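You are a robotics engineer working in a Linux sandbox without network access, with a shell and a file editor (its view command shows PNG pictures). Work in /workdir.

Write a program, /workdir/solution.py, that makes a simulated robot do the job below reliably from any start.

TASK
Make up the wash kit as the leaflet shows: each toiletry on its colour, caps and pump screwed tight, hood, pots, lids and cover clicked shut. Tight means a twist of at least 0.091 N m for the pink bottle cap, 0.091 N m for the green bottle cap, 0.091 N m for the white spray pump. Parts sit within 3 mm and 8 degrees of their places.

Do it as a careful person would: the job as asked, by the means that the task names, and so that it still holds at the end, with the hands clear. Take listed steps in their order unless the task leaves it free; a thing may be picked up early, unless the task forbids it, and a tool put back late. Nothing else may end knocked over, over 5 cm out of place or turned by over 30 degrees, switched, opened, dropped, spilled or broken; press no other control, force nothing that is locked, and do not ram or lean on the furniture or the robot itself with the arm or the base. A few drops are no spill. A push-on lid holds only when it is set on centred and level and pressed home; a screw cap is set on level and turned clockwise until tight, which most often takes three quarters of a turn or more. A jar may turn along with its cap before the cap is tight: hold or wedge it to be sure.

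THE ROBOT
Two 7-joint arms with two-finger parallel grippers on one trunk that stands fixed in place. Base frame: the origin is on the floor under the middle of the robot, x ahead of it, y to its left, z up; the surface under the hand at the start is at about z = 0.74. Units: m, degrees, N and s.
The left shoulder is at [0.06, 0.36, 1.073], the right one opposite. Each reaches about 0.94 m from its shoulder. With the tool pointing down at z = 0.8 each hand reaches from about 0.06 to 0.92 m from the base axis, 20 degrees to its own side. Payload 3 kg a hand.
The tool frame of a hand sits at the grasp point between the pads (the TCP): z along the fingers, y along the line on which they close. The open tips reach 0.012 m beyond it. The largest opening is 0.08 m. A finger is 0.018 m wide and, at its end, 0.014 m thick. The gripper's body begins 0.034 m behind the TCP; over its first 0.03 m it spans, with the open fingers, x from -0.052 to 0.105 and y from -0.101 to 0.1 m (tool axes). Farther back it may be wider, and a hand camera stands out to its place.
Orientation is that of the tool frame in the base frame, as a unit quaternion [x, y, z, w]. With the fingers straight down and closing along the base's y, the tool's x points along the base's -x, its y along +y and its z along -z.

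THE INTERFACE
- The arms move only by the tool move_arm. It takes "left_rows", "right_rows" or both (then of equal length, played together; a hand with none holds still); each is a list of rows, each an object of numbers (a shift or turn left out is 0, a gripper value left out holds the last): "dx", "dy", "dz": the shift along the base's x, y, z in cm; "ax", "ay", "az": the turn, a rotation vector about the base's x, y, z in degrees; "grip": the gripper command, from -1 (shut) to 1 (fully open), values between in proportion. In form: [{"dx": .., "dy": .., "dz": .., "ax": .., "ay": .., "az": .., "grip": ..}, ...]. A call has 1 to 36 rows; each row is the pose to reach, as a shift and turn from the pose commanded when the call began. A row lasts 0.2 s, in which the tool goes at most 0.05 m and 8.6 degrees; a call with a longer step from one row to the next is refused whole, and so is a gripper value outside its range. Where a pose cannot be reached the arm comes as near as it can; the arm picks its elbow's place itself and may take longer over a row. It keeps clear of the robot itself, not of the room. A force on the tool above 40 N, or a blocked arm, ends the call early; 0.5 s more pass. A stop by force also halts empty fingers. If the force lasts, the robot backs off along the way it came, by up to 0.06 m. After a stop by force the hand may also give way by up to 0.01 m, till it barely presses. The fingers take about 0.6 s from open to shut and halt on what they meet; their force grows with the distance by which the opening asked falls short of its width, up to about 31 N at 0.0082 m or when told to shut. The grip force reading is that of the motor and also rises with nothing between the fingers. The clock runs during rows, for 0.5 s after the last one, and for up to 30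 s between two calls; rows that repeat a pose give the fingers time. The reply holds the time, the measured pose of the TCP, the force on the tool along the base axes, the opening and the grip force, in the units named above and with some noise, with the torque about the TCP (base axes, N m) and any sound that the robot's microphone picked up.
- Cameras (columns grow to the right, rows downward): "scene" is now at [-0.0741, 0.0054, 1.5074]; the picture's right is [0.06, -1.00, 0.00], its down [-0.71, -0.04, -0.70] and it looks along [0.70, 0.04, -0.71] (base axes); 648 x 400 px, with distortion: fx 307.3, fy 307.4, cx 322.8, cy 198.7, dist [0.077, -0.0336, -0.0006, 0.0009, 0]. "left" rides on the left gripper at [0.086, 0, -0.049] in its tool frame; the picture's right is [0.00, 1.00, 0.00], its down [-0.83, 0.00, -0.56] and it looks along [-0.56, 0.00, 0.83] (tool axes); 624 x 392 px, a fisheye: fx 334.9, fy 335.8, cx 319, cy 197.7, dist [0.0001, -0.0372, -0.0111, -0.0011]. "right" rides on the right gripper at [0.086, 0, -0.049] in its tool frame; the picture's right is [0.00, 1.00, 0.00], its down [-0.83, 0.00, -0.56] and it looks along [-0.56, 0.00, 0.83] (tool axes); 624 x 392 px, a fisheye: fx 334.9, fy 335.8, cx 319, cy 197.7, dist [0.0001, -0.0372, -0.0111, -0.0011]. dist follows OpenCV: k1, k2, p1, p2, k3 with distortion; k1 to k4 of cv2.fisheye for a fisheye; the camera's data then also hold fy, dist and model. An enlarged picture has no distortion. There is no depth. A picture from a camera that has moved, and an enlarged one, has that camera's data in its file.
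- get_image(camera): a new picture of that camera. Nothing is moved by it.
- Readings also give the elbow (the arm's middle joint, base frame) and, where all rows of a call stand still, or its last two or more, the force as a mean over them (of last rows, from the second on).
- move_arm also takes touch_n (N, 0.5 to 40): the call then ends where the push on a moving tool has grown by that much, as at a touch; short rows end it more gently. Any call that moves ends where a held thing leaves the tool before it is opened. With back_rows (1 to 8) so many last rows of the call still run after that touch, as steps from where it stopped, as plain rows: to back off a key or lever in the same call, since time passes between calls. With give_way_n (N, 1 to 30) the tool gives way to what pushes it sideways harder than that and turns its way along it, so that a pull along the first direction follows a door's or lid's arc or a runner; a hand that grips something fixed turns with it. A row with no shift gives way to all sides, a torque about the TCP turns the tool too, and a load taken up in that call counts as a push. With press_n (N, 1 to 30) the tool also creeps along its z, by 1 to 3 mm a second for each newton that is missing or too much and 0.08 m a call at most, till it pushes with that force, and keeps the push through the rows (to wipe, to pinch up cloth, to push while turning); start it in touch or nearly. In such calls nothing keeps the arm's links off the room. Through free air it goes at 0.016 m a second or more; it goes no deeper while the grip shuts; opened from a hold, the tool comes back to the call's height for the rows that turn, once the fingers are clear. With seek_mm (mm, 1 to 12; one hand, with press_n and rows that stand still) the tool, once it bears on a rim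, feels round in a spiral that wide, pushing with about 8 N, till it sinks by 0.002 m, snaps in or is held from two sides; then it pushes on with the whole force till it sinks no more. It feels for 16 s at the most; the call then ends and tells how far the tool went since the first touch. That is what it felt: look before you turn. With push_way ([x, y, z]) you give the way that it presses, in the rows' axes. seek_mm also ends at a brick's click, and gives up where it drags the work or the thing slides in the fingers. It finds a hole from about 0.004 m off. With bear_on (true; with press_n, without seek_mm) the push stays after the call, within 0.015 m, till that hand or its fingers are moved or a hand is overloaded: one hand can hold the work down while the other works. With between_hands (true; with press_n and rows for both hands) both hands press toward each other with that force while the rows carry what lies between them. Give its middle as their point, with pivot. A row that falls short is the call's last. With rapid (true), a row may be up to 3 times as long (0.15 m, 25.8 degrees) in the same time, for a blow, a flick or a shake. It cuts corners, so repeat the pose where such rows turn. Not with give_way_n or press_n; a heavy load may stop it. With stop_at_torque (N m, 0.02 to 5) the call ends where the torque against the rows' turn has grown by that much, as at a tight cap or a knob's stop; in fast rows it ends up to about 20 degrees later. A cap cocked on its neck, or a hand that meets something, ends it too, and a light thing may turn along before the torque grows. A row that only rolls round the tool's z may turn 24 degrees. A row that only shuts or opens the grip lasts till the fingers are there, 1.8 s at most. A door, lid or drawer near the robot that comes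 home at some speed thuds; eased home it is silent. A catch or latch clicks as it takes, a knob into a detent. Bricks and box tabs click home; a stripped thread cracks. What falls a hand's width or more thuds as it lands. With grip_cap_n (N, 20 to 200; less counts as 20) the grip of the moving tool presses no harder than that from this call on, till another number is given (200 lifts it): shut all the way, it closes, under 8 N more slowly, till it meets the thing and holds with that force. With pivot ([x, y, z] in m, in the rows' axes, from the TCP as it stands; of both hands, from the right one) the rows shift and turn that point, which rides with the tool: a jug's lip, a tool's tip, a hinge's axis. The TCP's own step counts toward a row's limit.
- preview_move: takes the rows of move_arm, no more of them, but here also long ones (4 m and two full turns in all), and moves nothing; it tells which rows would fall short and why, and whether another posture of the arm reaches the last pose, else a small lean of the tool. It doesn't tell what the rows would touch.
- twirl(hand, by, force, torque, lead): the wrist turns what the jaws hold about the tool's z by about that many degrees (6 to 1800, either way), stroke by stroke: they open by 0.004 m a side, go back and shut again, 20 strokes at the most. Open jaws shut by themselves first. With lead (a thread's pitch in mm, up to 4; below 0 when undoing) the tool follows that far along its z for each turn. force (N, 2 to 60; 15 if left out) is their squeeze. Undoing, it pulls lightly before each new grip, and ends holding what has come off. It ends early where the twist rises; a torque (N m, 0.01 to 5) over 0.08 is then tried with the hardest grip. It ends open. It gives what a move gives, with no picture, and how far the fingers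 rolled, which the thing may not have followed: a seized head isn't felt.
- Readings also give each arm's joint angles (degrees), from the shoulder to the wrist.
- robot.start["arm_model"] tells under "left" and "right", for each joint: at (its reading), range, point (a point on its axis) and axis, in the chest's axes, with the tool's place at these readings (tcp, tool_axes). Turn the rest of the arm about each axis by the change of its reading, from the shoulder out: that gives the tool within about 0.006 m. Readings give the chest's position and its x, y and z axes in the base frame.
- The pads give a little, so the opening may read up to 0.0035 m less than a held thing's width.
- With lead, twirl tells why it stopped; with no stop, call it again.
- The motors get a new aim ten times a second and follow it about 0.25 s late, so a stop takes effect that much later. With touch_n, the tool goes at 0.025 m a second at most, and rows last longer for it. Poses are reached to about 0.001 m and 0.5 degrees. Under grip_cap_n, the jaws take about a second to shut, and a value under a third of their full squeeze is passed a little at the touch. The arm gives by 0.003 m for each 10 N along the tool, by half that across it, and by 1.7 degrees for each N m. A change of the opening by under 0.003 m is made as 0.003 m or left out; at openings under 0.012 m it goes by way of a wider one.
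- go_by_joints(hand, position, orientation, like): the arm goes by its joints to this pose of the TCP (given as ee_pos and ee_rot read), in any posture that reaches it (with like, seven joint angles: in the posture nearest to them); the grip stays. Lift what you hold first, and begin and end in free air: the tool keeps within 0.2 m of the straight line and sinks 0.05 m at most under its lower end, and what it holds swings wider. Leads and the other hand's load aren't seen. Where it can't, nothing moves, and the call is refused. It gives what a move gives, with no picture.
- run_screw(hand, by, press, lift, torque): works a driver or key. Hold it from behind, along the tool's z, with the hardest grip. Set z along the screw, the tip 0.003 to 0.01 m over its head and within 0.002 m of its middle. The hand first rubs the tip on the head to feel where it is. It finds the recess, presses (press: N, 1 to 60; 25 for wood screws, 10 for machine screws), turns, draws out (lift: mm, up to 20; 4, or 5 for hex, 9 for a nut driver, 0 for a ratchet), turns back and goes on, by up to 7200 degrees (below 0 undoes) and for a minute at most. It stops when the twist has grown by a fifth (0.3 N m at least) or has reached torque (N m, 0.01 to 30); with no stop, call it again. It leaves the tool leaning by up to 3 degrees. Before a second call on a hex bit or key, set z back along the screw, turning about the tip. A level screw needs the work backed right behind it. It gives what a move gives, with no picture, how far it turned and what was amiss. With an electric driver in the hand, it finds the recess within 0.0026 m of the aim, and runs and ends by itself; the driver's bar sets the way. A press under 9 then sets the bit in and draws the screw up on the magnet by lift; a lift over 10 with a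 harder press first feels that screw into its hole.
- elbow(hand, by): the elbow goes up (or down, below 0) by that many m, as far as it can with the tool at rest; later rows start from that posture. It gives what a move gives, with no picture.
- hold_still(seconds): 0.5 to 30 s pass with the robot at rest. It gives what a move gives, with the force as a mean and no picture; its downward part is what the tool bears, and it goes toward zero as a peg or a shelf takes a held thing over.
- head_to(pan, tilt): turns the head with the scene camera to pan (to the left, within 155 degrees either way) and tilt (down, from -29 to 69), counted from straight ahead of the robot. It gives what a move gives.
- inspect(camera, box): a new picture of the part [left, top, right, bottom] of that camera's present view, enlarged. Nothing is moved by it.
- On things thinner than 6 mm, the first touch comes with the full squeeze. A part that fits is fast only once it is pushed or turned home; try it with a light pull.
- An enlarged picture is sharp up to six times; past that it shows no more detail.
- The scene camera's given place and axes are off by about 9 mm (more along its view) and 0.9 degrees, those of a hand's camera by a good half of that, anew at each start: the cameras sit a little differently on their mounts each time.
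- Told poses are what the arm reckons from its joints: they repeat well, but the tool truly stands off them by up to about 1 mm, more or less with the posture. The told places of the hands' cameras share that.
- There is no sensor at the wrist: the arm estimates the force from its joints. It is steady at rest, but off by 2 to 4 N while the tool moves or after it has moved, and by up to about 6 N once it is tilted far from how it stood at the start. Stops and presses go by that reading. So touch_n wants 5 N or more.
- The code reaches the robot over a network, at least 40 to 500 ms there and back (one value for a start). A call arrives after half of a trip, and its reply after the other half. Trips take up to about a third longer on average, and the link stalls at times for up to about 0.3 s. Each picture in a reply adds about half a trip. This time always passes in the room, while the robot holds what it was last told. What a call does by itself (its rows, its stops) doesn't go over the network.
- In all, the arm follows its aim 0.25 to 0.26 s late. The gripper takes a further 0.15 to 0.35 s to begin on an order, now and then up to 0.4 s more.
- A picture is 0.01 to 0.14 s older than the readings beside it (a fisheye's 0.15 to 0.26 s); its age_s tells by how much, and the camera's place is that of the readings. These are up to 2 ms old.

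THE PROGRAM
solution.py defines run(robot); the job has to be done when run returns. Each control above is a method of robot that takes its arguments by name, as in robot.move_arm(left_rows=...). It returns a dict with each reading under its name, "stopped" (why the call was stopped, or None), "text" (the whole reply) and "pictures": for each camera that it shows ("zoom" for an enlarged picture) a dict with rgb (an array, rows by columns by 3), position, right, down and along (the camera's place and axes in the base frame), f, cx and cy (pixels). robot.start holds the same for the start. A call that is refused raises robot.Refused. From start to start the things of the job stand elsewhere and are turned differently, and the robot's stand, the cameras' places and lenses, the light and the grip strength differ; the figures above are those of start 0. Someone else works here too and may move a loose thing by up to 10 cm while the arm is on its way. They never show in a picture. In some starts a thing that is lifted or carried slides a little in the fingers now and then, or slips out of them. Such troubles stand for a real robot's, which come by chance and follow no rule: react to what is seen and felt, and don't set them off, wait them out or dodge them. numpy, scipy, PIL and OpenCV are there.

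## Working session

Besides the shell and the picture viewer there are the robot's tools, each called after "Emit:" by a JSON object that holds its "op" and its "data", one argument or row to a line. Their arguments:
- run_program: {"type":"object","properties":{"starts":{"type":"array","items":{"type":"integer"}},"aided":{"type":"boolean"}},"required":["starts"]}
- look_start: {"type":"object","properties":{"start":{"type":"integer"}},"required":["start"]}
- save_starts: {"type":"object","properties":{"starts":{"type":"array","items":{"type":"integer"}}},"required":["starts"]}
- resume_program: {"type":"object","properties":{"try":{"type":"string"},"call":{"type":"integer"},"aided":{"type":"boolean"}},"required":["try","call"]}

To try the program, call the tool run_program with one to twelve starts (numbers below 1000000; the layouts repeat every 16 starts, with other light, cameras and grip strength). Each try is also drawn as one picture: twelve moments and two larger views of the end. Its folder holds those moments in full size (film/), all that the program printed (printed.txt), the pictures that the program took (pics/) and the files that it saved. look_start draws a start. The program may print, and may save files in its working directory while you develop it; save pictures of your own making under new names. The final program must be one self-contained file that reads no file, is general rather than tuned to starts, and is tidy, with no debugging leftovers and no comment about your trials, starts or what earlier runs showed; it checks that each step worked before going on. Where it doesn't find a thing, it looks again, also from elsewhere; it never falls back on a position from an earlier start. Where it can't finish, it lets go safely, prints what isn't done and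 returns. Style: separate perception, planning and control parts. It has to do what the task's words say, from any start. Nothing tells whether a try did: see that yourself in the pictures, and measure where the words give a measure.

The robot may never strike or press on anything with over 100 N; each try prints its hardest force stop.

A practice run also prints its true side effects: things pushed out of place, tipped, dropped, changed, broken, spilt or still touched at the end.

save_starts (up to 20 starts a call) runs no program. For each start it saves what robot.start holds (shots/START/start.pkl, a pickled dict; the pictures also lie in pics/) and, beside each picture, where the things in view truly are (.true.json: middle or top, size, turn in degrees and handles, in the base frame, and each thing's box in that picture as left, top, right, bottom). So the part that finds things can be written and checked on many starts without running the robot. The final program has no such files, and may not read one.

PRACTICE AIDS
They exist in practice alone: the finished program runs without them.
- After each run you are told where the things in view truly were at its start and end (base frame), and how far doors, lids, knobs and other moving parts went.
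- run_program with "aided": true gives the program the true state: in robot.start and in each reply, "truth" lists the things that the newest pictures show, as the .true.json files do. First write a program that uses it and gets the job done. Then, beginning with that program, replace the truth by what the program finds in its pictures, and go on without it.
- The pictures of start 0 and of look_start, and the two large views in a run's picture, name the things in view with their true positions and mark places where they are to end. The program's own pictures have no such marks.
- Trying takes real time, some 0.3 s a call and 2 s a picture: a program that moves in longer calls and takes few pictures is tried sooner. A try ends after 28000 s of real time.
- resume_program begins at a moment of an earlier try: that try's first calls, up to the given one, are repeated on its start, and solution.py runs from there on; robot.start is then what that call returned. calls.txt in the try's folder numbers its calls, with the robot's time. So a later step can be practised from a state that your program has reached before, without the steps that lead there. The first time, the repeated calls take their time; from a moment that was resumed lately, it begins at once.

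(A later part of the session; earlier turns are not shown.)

```bash
cd /workdir && ls && wc -l src/* && cat mk.sh
```

```text
__pycache__
build.sh
dev
mk.sh
pics
runs
shots
solution.py
src
src_v1
start0
  109 src/0_head.py
  180 src/1_parts.py
  410 src/2_perception.py
  421 src/3_planning.py
  594 src/4_control.py
  196 src/5_job.py
 1910 total
#!/bin/bash
# mk.sh LAST [checkpoint] [extra file]
cd /workdir; cat src/[0-9]*.py dev/devrun.py $3 > solution.py
if [ -n "$2" ]; then echo "RESUME='/workdir/$2'" >> solution.py; else echo "RESUME=None" >> solution.py; fi
echo "LAST=$1" >> solution.py; python3 -m py_compile solution.py
```

```bash
cd /workdir && cat src/0_head.py src/1_parts.py
```

```text
"""Makes up the travel wash kit in the leaflet's order, with two arms and their hand cameras.

Lengths are in mm, angles in degrees; a pose is a 4 x 4 matrix in the base frame.
The parts: geometry, the kit's shapes, perception, planning, control, and the job itself.
"""
import itertools
from dataclasses import dataclass, replace

import cv2
import numpy as np
from scipy.ndimage import gaussian_filter1d, maximum_filter1d, uniform_filter1d
from scipy.optimize import least_squares
from scipy.spatial.transform import Rotation


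class Trouble(Exception):
    """A step did not work out."""


class Missing(Trouble):
    """A thing is not where it was."""

    def __init__(self, name):
        super().__init__(f"the {name} is not where it was")
        self.name = name


class Blocked(Trouble):
    """A hand cannot move a thing, unless some loose parts keep off the room that it needs."""

    def __init__(self, name, parts=(), room=()):
        super().__init__(f"there is no way to take the {name}")
        self.name, self.parts, self.room = name, parts, room


# ======================================================================================
# Geometry
# ======================================================================================

def turn(axes, angles):
    return Rotation.from_euler(axes, angles, degrees=True).as_matrix()


def make_pose(place=(0, 0, 0), rotation=np.eye(3)):
    pose = np.eye(4)
    pose[:3, :3], pose[:3, 3] = rotation, place
    return pose


def upright(x=0.0, y=0.0, z=0.0, yaw=0.0):
    return make_pose((x, y, z), turn("z", yaw))


def twist(vector):
    """The pose that shifts by vector[:3] and turns by the rotation vector vector[3:]."""
    return make_pose(vector[:3], Rotation.from_rotvec(vector[3:6], degrees=True).as_matrix())


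def apply(pose, points):
    return np.asarray(points, float) @ pose[:3, :3].T + pose[:3, 3]


def inverse(pose):
    return make_pose(-pose[:3, 3] @ pose[:3, :3], pose[:3, :3].T)


def raised(pose, height):
    return upright(z=height) @ pose


def yaw_of(pose):
    return np.degrees(np.arctan2(pose[1, 0] - pose[0, 1], pose[0, 0] + pose[1, 1]))


def bearing_of(pose):
    return np.degrees(np.arctan2(pose[1, 3], pose[0, 3]))


def righted(pose, height=0.0):
    """A pose set upright about the point at a height on its axis."""
    return upright(*apply(pose, (0, 0, height)), yaw_of(pose)) @ upright(z=-height)


def tilt_of(pose):
    return np.degrees(np.arccos(np.clip(pose[2, 2], -1, 1)))


def wrap(angle, period=360):
    return (angle + period / 2) % period - period / 2


def distance(a, b):
    return np.linalg.norm(a[:3, 3] - b[:3, 3])


def offset(a, b):
    """How far apart two poses are, seen from above."""
    return np.linalg.norm(a[:2, 3] - b[:2, 3])


def turn_between(a, b):
    """The rotation vector, in base axes, that takes pose a to pose b."""
    return Rotation.from_matrix(b[:3, :3] @ a[:3, :3].T).as_rotvec(degrees=True)


def ramp(value, zero, one):
    return np.clip((value - zero) / (one - zero), 0, 1)


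# ======================================================================================
# The kit: each shape stands on its own z = 0, turned as in the case (x along the rows)
# ======================================================================================

NOMINAL_TABLE = 740.0
FLOOR, RIM, LEDGE = 4.0, 24.0, 13.4
DOT_RADIUS = 14.95
CELLS = {"pink": (-54, 27), "green": (0, 27), "blue": (54, 27),
         "orange": (-54, -27), "yellow": (0, -27), "black": (54, -27)}
SQUARE = 5


def ring(z, a, b=None, power=2, centre=(0, 0)):
    """A level outline: an ellipse, or with a higher power a rounded square."""
    angle = np.linspace(0, 2 * np.pi, 48, endpoint=False)
    c, s = np.cos(angle), np.sin(angle)
    size = (abs(c) ** power + abs(s) ** power) ** (-1 / power)
    return np.c_[centre[0] + a * size * c, centre[1] + (b or a) * size * s, np.full(48, z)]


def rectangle(z, a, b, centre=(0, 0)):
    return np.array([(centre[0] + i * a, centre[1] + j * b, z) for i, j in ((1, 1), (-1, 1), (-1, -1), (1, -1))], float)


def lathe(*profile, power=2):
    """A convex piece from (z, half width[, half depth]) steps."""
    return np.array([ring(*step, power=power) for step in profile])


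def block(z0, z1, a, b, centre=(0, 0)):
    return np.array([rectangle(z0, a, b, centre), rectangle(z1, a, b, centre)])


def bevelled(z0, z1, a, b, bevel):
    return np.array([rectangle(z, a - less, b - less) for z, less in ((z0, bevel), (z0 + bevel, 0), (z1 - bevel, 0), (z1, bevel))])


def frame_bars(z0, z1, a, b, thickness):
    h = thickness / 2
    return ([block(z0, z1, a, h, (0, s * (b - h))) for s in (1, -1)]
            + [block(z0, z1, h, b, (s * (a - h), 0)) for s in (1, -1)])


def resample(loop, step):
    """Points at even steps round a closed line."""
    closed = np.vstack([loop, loop[:1]])
    run = np.r_[0, np.cumsum(np.linalg.norm(np.diff(closed, axis=0), axis=1))]
    at = np.linspace(0, run[-1], max(4, int(np.ceil(run[-1] / step))), endpoint=False)
    return np.stack([np.interp(at, run, closed[:, k]) for k in range(3)], axis=1)


def surface(pieces, step):
    """Points on the sides and tops of convex pieces."""
    loops = []
    for piece in pieces:
        rings = list(piece) + [0 * piece[-1] + piece[-1].mean(axis=0)]
        for low, high in zip(rings, rings[1:]):
            count = int(np.ceil(np.linalg.norm(high - low, axis=1).min() / step)) or 1
            loops += [low + (high - low) * k / count for k in range(count)]
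    return np.vstack([resample(loop, step) for loop in loops])


class Shape:
    """pieces: convex pieces that show in the colour; frames: pieces of which a dark border shows;
    rims: (loop, what is inside it), seen from above; others: pieces that only take up room;
    period: the turn after which its outline is the same (0: round); faced: it has a front all the same."""

    def __init__(self, colour, period, pieces, rims=(), others=(), frames=(), step=3.5, faced=False):
        self.colour, self.period = colour, period
        self.pieces, self.rims, self.frames = list(pieces), list(rims), list(frames)
        self.symmetry = 360 if faced else period
        self.points = surface(self.pieces + list(others), step)
        corners = np.vstack([p.reshape(-1, 3) for p in self.pieces] + [loop for loop, _ in self.rims])
        self.corners = np.vstack([corners] + [p.reshape(-1, 3) for p in self.frames])
        self.middle = (corners.min(axis=0) + corners.max(axis=0)) / 2
        self.radius = np.linalg.norm(corners - self.middle, axis=1).max()
        self.height = self.points[:, 2].max()
        self.box = np.c_[self.points.min(axis=0), self.points.max(axis=0)].reshape(1, 6)


def bottle_shape(colour):
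    return Shape(colour, 0, [lathe((0, 20), (56.5, 20), (62.5, 10)), lathe((62.5, 10), (73.9, 10), (74.7, 9.2))],
                 [(ring(74.7, 6.9), "hollow")], faced=True)


def pot_shape(colour):
    return Shape(colour, 0, [lathe((0, 21.4), (20.3, 21.6)), lathe((20.3, 18.2), (25.4, 18.2), (26.2, 17.2))],
                 [(ring(26.2, 15.3), "hollow")])


def cap_shape(colour, radius, height, bevel):
    return Shape(colour, 0, [lathe((0, radius), (height - bevel, radius), (height, radius - bevel))])


def divider_shape(half_length):
    return Shape("navy", 180, [bevelled(0, 19.1, half_length, 1.6, 0.8)])


CASE = Shape("grey", 360, [],
             [(ring(FLOOR, DOT_RADIUS, centre=cell), colour) for colour, cell in CELLS.items()]
             + [(rectangle(RIM - 0.2, 79.1, 52.05), "hollow")],
             frame_bars(0, RIM, 82, 55, 3) + frame_bars(11, LEDGE, 85.7, 58.6, 3.6))
DIVIDERS = LONG_DIVIDER, SHORT_DIVIDER = divider_shape(78.5), divider_shape(51.5)
NOZZLE = Shape("white", 0, [lathe((8.0, 10), (9.7, 10)), lathe((9.7, 4.6), (16.1, 2.9))],
               [(ring(16.2, 1.2), "hollow")], [lathe((0, 6.9), (8, 6.9))], step=2.5)
PUMP = Shape("white", 0, [lathe((53.5, 13.6), (68.4, 13.7)), lathe((68.4, 9), (73.7, 9)), lathe((73.7, 6.5), (86.2, 6.5))],
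             others=[lathe((0, 2), (53.5, 2))])
HOLDER = Shape("yellow", 90, [lathe((0, 22.8), (8.3, 23), power=SQUARE),
                              lathe((8.3, 20.3), (14.8, 20.3), (15.5, 19.5), power=SQUARE)],
               [(ring(15.4, 17.4, power=SQUARE), "hollow")])
SOAP = Shape("soap", 90, [lathe((0, 13.4), (3, 16.4), (18.1, 16.4), (21.1, 13.4), power=SQUARE)])
SOAP_LID = Shape("yellow", 90, [lathe((0, 23.1), (19.3, 23.2), (20.9, 21.6), power=SQUARE)])
TUBE = Shape("black", 180, [lathe((37.3, 12.7, 11.2), (52, 14.2, 9.4)), lathe((52, 14.2, 9.4), (68, 16.2, 5.1)),
                            lathe((68, 16.2, 5.1), (82.7, 19, 0.6))],
             others=[lathe((0, 16.5), (15, 14.5), (17, 13), (37, 13)), block(83, 89, 19, 1)], faced=True)
COVER = Shape("navy", 180, [bevelled(96.7, 114.2, 29.4, 7, 1.4)], others=[block(0, 98.3, 85.8, 58.9)],
              frames=[block(0, 7.9, 85.8, 58.9)], step=6)
RACK = Shape("wood", 360, [block(0, 8, 96, 58)], step=6)
STAND = Shape("wood", 360, [block(0, 8, 96, 26)], others=[lathe((8, 8), (65, 8)) + (67, 0, 0)], step=5)
LEAFLET_SLOPE = np.array([130.0, 0.0, 268.0])

SHAPES = {
    "long divider": LONG_DIVIDER, "first short divider": SHORT_DIVIDER, "second short divider": SHORT_DIVIDER,
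    "pink bottle": bottle_shape("pink"), "green bottle": bottle_shape("green"), "blue bottle": bottle_shape("blue"),
    "first nozzle": NOZZLE, "second nozzle": NOZZLE, "pump": PUMP,
    "pink cap": cap_shape("pink", 13.7, 22.9, 1), "green cap": cap_shape("green", 13.7, 22.9, 1),
    "hood": cap_shape("blue", 11.8, 22.7, 0.8),
    "orange pot": pot_shape("orange"), "soap holder": HOLDER, "tube": TUBE,
    "soap": SOAP, "purple pot": pot_shape("purple"),
    "soap lid": SOAP_LID, "pot lid": cap_shape("purple", 21.7, 12.3, 1.7), "cover": COVER,
    "case": CASE, "rack": RACK, "stand": STAND,
}
IN_CELLS = {"pink": "pink bottle", "green": "green bottle", "blue": "blue bottle",
            "orange": "orange pot", "yellow": "soap holder", "black": "tube"}
BOARDS = {  # where the parts that come on a board sit on it
    "rack": {"long divider": upright(0, 40, 8), "first short divider": upright(0, 0, 8), "second short divider": upright(0, -40, 8)},
    "stand": {"first nozzle": upright(-69.3, 0, 8), "second nozzle": upright(-11.2, 0, 8), "pump": upright(67, 0, 12)},
}


@dataclass
class Fitting:
    """How a part goes onto its base. entry: how far above its seat it has to be in line; rest: how far above
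    it it lies before it is fastened; handle: the part by which it can be lifted afterwards, with all under it;
    mark: the part that shows the seat better than the base does."""
    base: str
    seat: np.ndarray
    entry: float
    fastening: str = None
    rest: float = 0.0
    handle: str = None
    mark: str = None


def in_slots(x, yaw):
    return Fitting("case", upright(x, 0, FLOOR, yaw), RIM - FLOOR, rest=4)


def in_cell(colour, handle=None):
    return Fitting("case", upright(*CELLS[colour], FLOOR), RIM - FLOOR, handle=handle)


FITTINGS = {
    "long divider": in_slots(0, 0), "first short divider": in_slots(-27, 90), "second short divider": in_slots(27, 90),
    "pink bottle": in_cell("pink"), "green bottle": in_cell("green"), "blue bottle": in_cell("blue"),
    "first nozzle": Fitting("pink bottle", upright(z=66.7), 8, "push", 1),
    "second nozzle": Fitting("green bottle", upright(z=66.7), 8, "push", 1),
    "pump": Fitting("blue bottle", upright(z=9.5), 66, "screw", 5, "pump"),
    "pink cap": Fitting("pink bottle", upright(z=63), 20, "screw", 5.5, "pink cap", "first nozzle"),
    "green cap": Fitting("green bottle", upright(z=63), 20, "screw", 5.5, "green cap", "second nozzle"),
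    "hood": Fitting("pump", upright(z=68.4), 18, "click", 1, "hood"),
    "soap holder": in_cell("yellow"), "orange pot": in_cell("orange"), "tube": in_cell("black", "tube"),
    "soap": Fitting("soap holder", upright(z=2), 14, mark="case"),
    "purple pot": Fitting("orange pot", upright(z=20.3), 6, "press", 1, "purple pot"),
    "soap lid": Fitting("soap holder", upright(z=8.3), 15, "press", 7, mark="case"),
    "pot lid": Fitting("purple pot", upright(z=20.3), 6, "press", 1, "purple pot"),
    "cover": Fitting("case", upright(z=LEDGE), 92, "click", 1.3),
}
```

```bash
cd /workdir && cat src/2_perception.py
```

```text
# ======================================================================================
# Perception
# ======================================================================================

TABLE_TINT = np.array([1.05, 1.0, 0.86], np.float32)
HUES = {  # hue, its tolerance, least and greatest saturation
    "pink": (340, 20, 0.22, 1.1), "soap": (0, 26, 0.10, 0.36), "green": (120, 35, 0.22, 1.1),
    "blue": (210, 22, 0.26, 1.1), "navy": (212, 26, 0.16, 1.1), "purple": (275, 30, 0.16, 1.1),
    "orange": (26, 7.5, 0.58, 1.1), "yellow": (47, 8, 0.48, 1.1),
}


def likeness(rgb, colour):
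    """0 to 1: how well pixels (balanced, table brightness near 1) show a colour."""
    hsv = cv2.cvtColor(np.ascontiguousarray(rgb, np.float32), cv2.COLOR_RGB2HSV)
    hue, saturation, value = hsv[..., 0], hsv[..., 1], hsv[..., 2]
    if colour == "black":
        return ramp(value, 0.42, 0.30) * ramp(saturation * value, 0.13, 0.08)
    if colour == "white":
        return ramp(saturation, 0.155, 0.115) * ramp(value, 0.5, 0.65)
    if colour == "pale":
        return ramp(saturation, 0.3, 0.1) * ramp(value, 0.35, 0.55)
    if colour == "paper":
        return ramp(saturation, 0.155, 0.125) * ramp(value, 0.8, 0.9)
    middle, tolerance, least, most = HUES[colour]
    like = (ramp(abs(wrap(hue - middle)), 1.2 * tolerance, 0.8 * tolerance) * ramp(value, 0.04, 0.1)
            * ramp(saturation, 0.85 * least, 1.15 * least) * ramp(saturation, most + 0.05, most - 0.05))
    return np.maximum(like, ramp(value, 0.32, 0.24) * ramp(saturation * value, 0.1, 0.06)) if colour == "navy" else like


def told_pose(picture):
    axes = np.array([picture["right"], picture["down"], picture["along"]]).T
    return make_pose(1000 * np.array(picture["position"]), Rotation.from_matrix(axes).as_matrix())


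class Camera:
    """A hand's camera, with what has been learnt of its mount, lens and colour cast."""

    def __init__(self, picture, tool):
        self.lens = picture
        self.told_mount = inverse(tool) @ told_pose(picture)
        self.mount_error, self.focus, self.gain = np.eye(4), 1.0, None

    @property
    def mount(self):
        return self.told_mount @ self.mount_error

    def balance(self, rgb):
        """Learns the colour cast from a picture that is mostly table."""
        pixels = rgb.reshape(-1, 3).astype(np.float32)
        table = pixels[(pixels.max(axis=1) < 248) & (pixels[:, 1] > 0.7 * np.median(pixels[:, 1]))
                       & (pixels[:, 2] < 0.95 * pixels[:, 1])]
        self.gain = TABLE_TINT / np.median(table / table[:, 1:2], axis=0)

    def box_round(self, tool, points):
        """The part of the fisheye picture that holds the points."""
        local = apply(inverse(tool @ self.mount), points)
        aside = np.hypot(local[:, 0], local[:, 1]) + 1e-9
        angle = np.minimum(np.arctan2(aside, local[:, 2]), 1.0)
        bent = angle * np.polyval(list(self.lens["dist"])[::-1] + [1], angle ** 2)
        pixels = local[:, :2] * (self.lens["f"] * bent / aside)[:, None] + (self.lens["cx"], self.lens["cy"])
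        size = np.array(self.lens["rgb"].shape[1::-1])
        low = np.clip(pixels.min(axis=0), 0, size - 60)
        high = np.clip(np.maximum(pixels.max(axis=0), low + 60), 0, size)
        return [int(v) for v in (*low, *high)]


class View:
    """An enlarged picture, which has no distortion."""

    def __init__(self, picture, camera):
        if camera.gain is None:
            camera.balance(picture["rgb"])
        self.picture, self.camera, self.told = picture, camera, told_pose(picture)
        image = cv2.GaussianBlur(picture["rgb"].astype(np.float32), (0, 0), 0.8) * camera.gain
        self.image = image / np.percentile(image[::4, ::4, 1], 80)
        self.size = np.array(image.shape[1::-1])
        self.centre = np.array([picture["cx"], picture["cy"]])

    @property
    def pose(self):
        return self.told @ self.camera.mount_error

    @property
    def focal(self):
        return self.picture["f"] * self.camera.focus

    def project(self, points):
        local = apply(inverse(self.pose), points)
        return self.centre + self.focal * local[..., :2] / np.maximum(local[..., 2:], 5)

    def depth(self, points):
        return apply(inverse(self.pose), points)[..., 2]

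    def scale(self, point):
        """Pixels for each mm at a point."""
        return self.focal / max(self.depth(point), 5)

    def on_level(self, pixel, z):
        eye = self.pose
        ray = eye[:3, :3] @ np.r_[(np.asarray(pixel) - self.centre) / self.focal, 1]
        return eye[:3, 3] + ray * (z - eye[2, 3]) / min(ray[2], -0.05)

    def holds(self, pixels, margin=0):
        return ((pixels >= margin) & (pixels < self.size - margin)).all(axis=-1)

    def sample(self, pixels):
        pixels = pixels.astype(np.float32)
        return cv2.remap(self.image, pixels[..., 0], pixels[..., 1], cv2.INTER_LINEAR, borderMode=cv2.BORDER_REPLICATE)

    def hidden(self, points, clutter):
        """Which of the points lie behind a cloud of other points."""
        if clutter is None or not len(points):
            return np.zeros(len(points), bool)
        cell = 2.5 * self.scale(points.mean(axis=0))
        nearest = np.full((self.size / cell).astype(int) + 1, 1e4, np.float32)
        pixels, depth = self.project(clutter), self.depth(clutter)
        seen = self.holds(pixels) & (depth > 20)
        np.minimum.at(nearest, tuple((pixels[seen] / cell).astype(int).T), depth[seen])
        nearest = cv2.morphologyEx(nearest, cv2.MORPH_OPEN, np.ones((3, 3)))
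        index = (np.clip(self.project(points), 0, self.size - 1) / cell).astype(int)
        return nearest[tuple(index.T)] < self.depth(points) - 4


@dataclass
class Edges:
    """Points on a shape's outline (in its own frame), and where a picture shows them."""
    points: np.ndarray
    normals: np.ndarray
    pixels: np.ndarray
    strength: np.ndarray

    def misfit(self, view, pose):
        """How far, in mm, each point lies outside its edge in the picture."""
        places = apply(pose, self.points)
        return ((view.project(places) - self.pixels) * self.normals).sum(axis=1) * view.depth(places) / view.focal


@dataclass
class Sighting:
    pose: np.ndarray
    support: float
    edges: Edges = None


def outline(view, shape, pose, clutter=None):
    """The points of a shape at which a picture should show edges, their outward normals, and what lies inside."""
    loops = []
    for k, piece in enumerate(shape.pieces + shape.frames):
        corners = piece.reshape(-1, 3)
        hull = cv2.convexHull(view.project(apply(pose, corners)).astype(np.float32), returnPoints=False)
        loops.append((corners[hull[:, 0]], shape.colour if k < len(shape.pieces) else "hollow"))
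    hulls = [view.project(apply(pose, loop)).astype(np.float32) for loop, _ in loops[:len(shape.pieces)]]
    points, normals, kinds = [], [], []
    for k, (loop, kind) in enumerate(loops + shape.rims):
        length = np.linalg.norm(loop - np.roll(loop, 1, axis=0), axis=1).sum()
        local = resample(loop, np.clip(shape.radius / 18, length / 100, length / 16))
        pixels = view.project(apply(pose, local))
        way = np.roll(pixels, -1, axis=0) - np.roll(pixels, 1, axis=0)
        way *= np.sign(cv2.contourArea(pixels.astype(np.float32), True)) / (np.linalg.norm(way, axis=1)[:, None] + 1e-9)
        keep = view.holds(pixels, 4)
        for m, hull in enumerate(hulls if k < len(loops) else []):
            if m != k:
                keep &= [cv2.pointPolygonTest(hull, tuple(pixel), True) < -1 for pixel in pixels]
        points.append(local[keep])
        normals.append(way[keep, ::-1] * (1, -1))
        kinds += [kind] * keep.sum()
    points, normals, kinds = np.vstack(points), np.vstack(normals), np.array(kinds)
    seen = ~view.hidden(apply(pose, points), clutter)
    return points[seen], normals[seen], kinds[seen]


def edge_scores(view, pixels, normals, kinds, steps):
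    """For steps along each normal: how much the picture there looks like the edge that is expected."""
    strips = view.sample(pixels[:, None] + steps[None, :, None] * normals[:, None])
    slope = gaussian_filter1d(strips, 2, axis=1, order=1) / (uniform_filter1d(strips.max(axis=2), 9, axis=1) + 0.15)[..., None]
    scores = np.linalg.norm(slope, axis=2)
    for kind in set(kinds):
        rows = kinds == kind
        if kind == "hollow":
            scores[rows] *= slope[rows].sum(axis=2) > 0
        else:
            like = uniform_filter1d(likeness(strips[rows], "pale" if kind == "white" else kind), 5, axis=1)
            scores[rows] *= np.roll(like, 6, axis=1) * (1 - 0.7 * np.roll(like, -6, axis=1))
    scores[:, :6] = scores[:, -6:] = 0
    return np.sqrt(scores / (scores + 0.04))


def match_edges(view, shape, pose, span, clutter=None, vote=False):
    """Finds the shape's edges within span mm; with vote, round the common shift that suits most of them."""
    points, normals, kinds = outline(view, shape, pose, clutter)
    if len(points) < 12:
        return None
    pixels = view.project(apply(pose, points))
    reach = max(span * view.scale(apply(pose, shape.middle)), 2.0)
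    steps = np.arange(-np.ceil(1.5 * reach) - 4, np.ceil(1.5 * reach) + 4.1, 0.5)
    scores = edge_scores(view, pixels, normals, kinds, steps)
    rows, expected = np.arange(len(points)), np.zeros(len(points))
    if vote:
        grid = np.linspace(-reach, reach, 21)
        shifts = np.array(list(itertools.product(grid, grid)))
        broad = maximum_filter1d(scores, int(reach / 3) | 1, axis=1)
        columns = np.rint(2 * (shifts @ normals.T - steps[0])).astype(int)
        votes = (broad[rows, columns] ** 2).sum(axis=1) * (1 - 0.05 * (shifts ** 2).sum(axis=1) / reach ** 2)
        expected, reach = normals @ shifts[votes.argmax()], max(reach / 3, 2.0)
    best = (scores * np.exp(-0.5 * ((steps - expected[:, None]) / reach) ** 4)).argmax(axis=1)
    return Edges(points, normals, pixels + steps[best, None] * normals, ramp(scores[rows, best], 0.15, 0.45))


def fit_shape(view, shape, guess, sigma, span, clutter=None, about=None):
    """Refines a pose on a picture's edges. sigma tells how far it may shift and turn, in the frame given by about."""
    middle = apply(guess, shape.middle)
    about = guess @ upright(*shape.middle) if about is None else about
    sigma = np.array(sigma, float)
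    change = np.zeros(6)

    def moved(vector):
        return about @ twist(vector) @ inverse(about) @ guess

    fine = max(0.25, 1.0 / view.scale(middle))
    for k, width in enumerate((span, max(span / 3, 3 * fine), 3 * fine, 2 * fine)):
        edges = match_edges(view, shape, moved(change), width, clutter, vote=k == 0)
        if edges is None:
            return Sighting(guess, 0.0)
        for softness in (1.0, 0.5, 0.3, 0.3):
            misfit = edges.misfit(view, moved(change))
            slopes = np.stack([(edges.misfit(view, moved(change + 0.01 * e)) - misfit) / 0.01 for e in np.eye(6)], axis=1)
            weights = edges.strength / (1 + (misfit / (softness * width)) ** 2) ** 2 * 12 / len(misfit) / (0.4 * fine) ** 2
            normal = slopes.T @ (slopes * weights[:, None]) + np.diag(sigma ** -2)
            change -= np.linalg.solve(normal, slopes.T @ (weights * misfit) + change / sigma ** 2)
    close = abs(edges.misfit(view, moved(change))) < 1.6 * fine
    return Sighting(moved(change), float(np.mean(close * edges.strength)), edges)


def standing(shape, shift=10.0, height=0.3):
    """The sigma of a thing that stands on a known level. A divider may lean in its slot."""
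    return shift, shift, height, 3.0 if shape in DIVIDERS else 0.05, 0.05, 10.0 if shape.period else 0.01


def silhouette(view, shape, pose, shrink):
    """A template that rewards the shape's colour inside its outline and punishes it round about."""
    hulls = [cv2.convexHull(view.project(apply(pose, piece.reshape(-1, 3))).astype(np.float32))[:, 0] * shrink
             for piece in shape.pieces]
    corner = np.floor(np.vstack(hulls).min(axis=0)) - 5
    inside = np.zeros((np.vstack(hulls).max(axis=0) - corner + 6).astype(int)[::-1], np.uint8)
    for hull in hulls:
        cv2.fillConvexPoly(inside, np.rint(16 * (hull - corner)).astype(np.int32), 1, shift=4)
    border = cv2.dilate(inside, np.ones((9, 9))) - cv2.dilate(inside, np.ones((3, 3)))
    return (inside / inside.sum() - border / border.sum()).astype(np.float32), corner


def rough_places(view, shape, level, yaws):
    """Poses, best first, at which a standing shape covers a patch of its colour."""
    mask = likeness(view.image, shape.colour)
    _, _, stats, centres = cv2.connectedComponentsWithStats((mask > 0.5).astype(np.uint8))
    found = []
    for (left, top, width, height, area), centre in zip(stats[1:], centres[1:]):
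        middle = view.on_level(centre, level + shape.middle[2])
        extent = shape.radius * view.scale(middle)
        if area < max(12, 0.03 * extent ** 2) or view.depth(middle) > 900:
            continue
        shrink = min(1.0, max(24 / extent, 1.0 / view.scale(middle)))
        small = cv2.resize(mask, None, fx=shrink, fy=shrink, interpolation=cv2.INTER_AREA)
        options = []
        for yaw in yaws:
            pose = upright(*middle[:2], level, yaw)
            for _ in range(2):
                template, corner = silhouette(view, shape, pose, shrink)
                rim = np.array(template.shape[::-1])
                if rim.max() > 700:
                    break
                padded = cv2.copyMakeBorder(small, rim[1], rim[1], rim[0], rim[0], cv2.BORDER_CONSTANT)
                low = (np.array([left, top]) * shrink).astype(int)
                high = (np.array([left + width, top + height]) * shrink).astype(int) + 2 * rim
                response = cv2.matchTemplate(padded[low[1]:high[1], low[0]:high[0]], template, cv2.TM_CCORR)
                _, score, _, at = cv2.minMaxLoc(response)
                anchor = apply(pose, shape.middle)
                place = view.on_level(view.project(anchor) + (low + at - rim - corner) / shrink, anchor[2])
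                pose = upright(*(place - anchor)[:2]) @ pose
                if np.linalg.norm(place - anchor) < 0.3 * shape.radius:
                    options.append((score, pose))
                    break
        found += sorted(options, key=lambda option: -option[0])[:1]
    return [pose for score, pose in sorted(found, key=lambda option: -option[0]) if score > 0.3]


def detect(view, shape, level, clutter=None, most=4):
    """Sightings of a standing shape anywhere in a picture, best first."""
    yaws = np.arange(0, shape.period, 270 / shape.radius) - 90 - shape.period / 2 if shape.period else [-90]
    sightings = []
    for pose in rough_places(view, shape, level, yaws)[:most]:
        if view.holds(view.project(apply(pose, shape.corners))).mean() > 0.7:
            sightings.append(fit_shape(view, shape, pose, standing(shape), 4, clutter))
    return sorted(sightings, key=lambda sighting: -sighting.support)


def candidates(views, shape, level):
    """Distinct poses on the table, best first, at which any of the views shows a standing shape."""
    places = []
    for sighting in sorted((s for view in views for s in detect(view, shape, level)), key=lambda s: -s.support):
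        if sighting.support > 0.5 and 480 < sighting.pose[0, 3] < 1020 and all(distance(sighting.pose, p) > 5 for p in places):
            places.append(righted(sighting.pose))
    return places


def board_candidates(views, slots, level, yaws=()):
    """Poses of a board at which one of the parts in its slots is where a view shows such a part."""
    seen = {SHAPES[name]: level + slot[2, 3] for name, slot in slots.items()}
    seen = {shape: candidates(views, shape, height)[:5] for shape, height in seen.items()}
    pairs = [(slot, pose, SHAPES[name].period) for name, slot in slots.items() for pose in seen[SHAPES[name]]]
    boards = []
    for slot, pose, period in pairs:
        turns = [yaw_of(pose), yaw_of(pose) + period] if period else [
            bearing_of(other - pose) - bearing_of(other_slot - slot) for other_slot, other, _ in pairs
            if other_slot is not slot and abs(offset(other, pose) - offset(other_slot, slot)) < 5] + list(yaws)
        for board in (upright(*pose[:3, 3], yaw) @ inverse(slot) for yaw in turns):
            if all(distance(board, known) > 5 or abs(wrap(yaw_of(board) - yaw_of(known))) > 5 for known in boards):
                boards.append(board)
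    return boards


def detect_case(view, level, slack=0.3, filled=()):
    """The case, found by the pattern of its coloured dots, or of the parts in the cells that are filled."""
    dots = {}
    for colour in CELLS:
        _, _, stats, centres = cv2.connectedComponentsWithStats((likeness(view.image, colour) > 0.5).astype(np.uint8))
        places = [view.on_level(centre, level + FLOOR) for centre in centres[1:]]
        dots[colour] = [place[:2] for place, area in zip(places, stats[1:, 4]) if 200 < area / view.scale(place) ** 2 < 1200]
        if colour in filled:
            dots[colour] = [sighting.pose[:2, 3] for sighting in detect(view, SHAPES[IN_CELLS[colour]], level + FLOOR, most=2)]
    best, best_score = None, 2.7 if filled else 3.0
    for first, second in itertools.combinations(CELLS, 2):
        for a, b in itertools.product(dots[first], dots[second]):
            u, v = b - a, np.subtract(CELLS[second], CELLS[first])
            yaw = np.degrees(np.arctan2(u[1], u[0]) - np.arctan2(v[1], v[0]))
            pose = upright(*(a + b) / 2, level, yaw) @ upright(*-np.add(CELLS[first], CELLS[second]) / 2)
            score = sum(max([ramp(np.linalg.norm(apply(pose, (*cell, 0))[:2] - dot), 15, 3) for dot in dots[colour]] + [0])
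                        for colour, cell in CELLS.items())
            if score > best_score:
                best, best_score = pose, score
    if best is None:
        return None
    walls = apply(best, CASE.points)
    sigma = (10, 10, slack, 0.1 * slack, 0.1 * slack, 5)
    rough = fit_shape(view, CASE, best, sigma, 8, walls)
    return fit_shape(view, CASE, rough.pose, sigma, 2, apply(rough.pose, CASE.points))


def calibrate(camera, sightings, level, slack):
    """Adjusts a camera's mount and focus so that its views of the case agree. Returns the case's pose and the rest error."""
    first = sightings[0][1].pose

    def misfits(values):
        camera.mount_error, camera.focus = twist(values[:6]), 1 + values[6] / 100
        case = upright(values[7], values[8], level + slack * values[9], values[10])
        return np.concatenate([s.edges.misfit(view, case) * s.edges.strength for view, s in sightings] + [values[[6, 9]]])

    values = np.r_[np.zeros(7), first[:2, 3], 0, yaw_of(first)]
    for softness in (3.0, 0.5, 0.2):
        values = least_squares(misfits, values, loss="soft_l1", f_scale=softness).x
    error = float(np.median(abs(misfits(values))))
    return upright(values[7], values[8], level + slack * values[9], values[10]), error


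def confirm(views, shape, pose, clutter):
    """A pose as all the views that show it agree on it, and how well they bear it out."""
    sightings = []
    for view in views:
        corners = apply(pose, shape.corners)
        if (view.holds(view.project(corners)) & ~view.hidden(corners, clutter)).mean() > 0.75:
            sightings.append(fit_shape(view, shape, pose, standing(shape, 2), 3, clutter))
    if not sightings:
        return Sighting(pose, 0.0)
    best = max(sightings, key=lambda sighting: sighting.support)
    return Sighting(best.pose, (sum(s.support for s in sightings) + 0.3) / (len(sightings) + 0.5))


def leaflet_points(views, level):
    """Points on the leaflet, which leans back behind the work: a large patch of paper white with a straight foot."""
    feet = {}
    for view in views:
        _, labels, stats, _ = cv2.connectedComponentsWithStats((likeness(view.image, "paper")[::4, ::4] > 0.5).astype(np.uint8))
        for label in np.flatnonzero(stats[1:, 4] > 250) + 1:
            places = np.array([view.on_level(4 * pixel[::-1], level) for pixel in np.argwhere(labels == label)])
            if places[:, 0].min() > 800:
                for x, y, _ in places:
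                    feet[round(y / 10)] = min(feet.get(round(y / 10), x), x)
    feet = np.array([(x, 10 * k, level) for k, x in feet.items() if x < 1080]).reshape(-1, 3)
    lines = [abs(feet[:, 0] - x - slope * feet[:, 1]) < 6 for x in range(850, 1080, 2) for slope in np.arange(-0.4, 0.4, 0.02)]
    return (feet[max(lines, key=np.sum), None] + np.linspace(0, 1, 25)[:, None] * LEAFLET_SLOPE).reshape(-1, 3)


def label_yaw(view, pose, clutter):
    """The yaw of a bottle, from the edges of its label; None if neither shows."""
    angles = np.arange(0, 360, 2.0)
    around = np.c_[np.cos(np.radians(angles)), np.sin(np.radians(angles)), 0 * angles]
    foot = pose[:3, 3]
    points = foot + 20 * around[None] + np.arange(26, 50, 2)[:, None, None] * (0, 0, 1)
    toward = view.pose[:3, 3] - foot
    facing = around[:, :2] @ toward[:2] / np.linalg.norm(toward[:2]) > 0.4
    free = facing & ~view.hidden(points.reshape(-1, 3), clutter).reshape(points.shape[:2]) & view.holds(view.project(points))
    saturation = cv2.cvtColor(view.sample(view.project(points)), cv2.COLOR_RGB2HSV)[..., 1]
    seen = free.sum(axis=0) >= 4
    white = ramp((ramp(saturation, 0.3, 0.2) * free).sum(axis=0) / np.maximum(free.sum(axis=0), 1), 0.15, 0.45)
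    if not 4 < white[seen].sum() < seen.sum() - 3:
        return None
    errors = [abs((abs(wrap(angles - centre)) < 52) - white)[seen].sum() for centre in np.arange(360)]
    return wrap(np.argmin(gaussian_filter1d(errors, 1.5, mode="wrap")) + 90.0)
```

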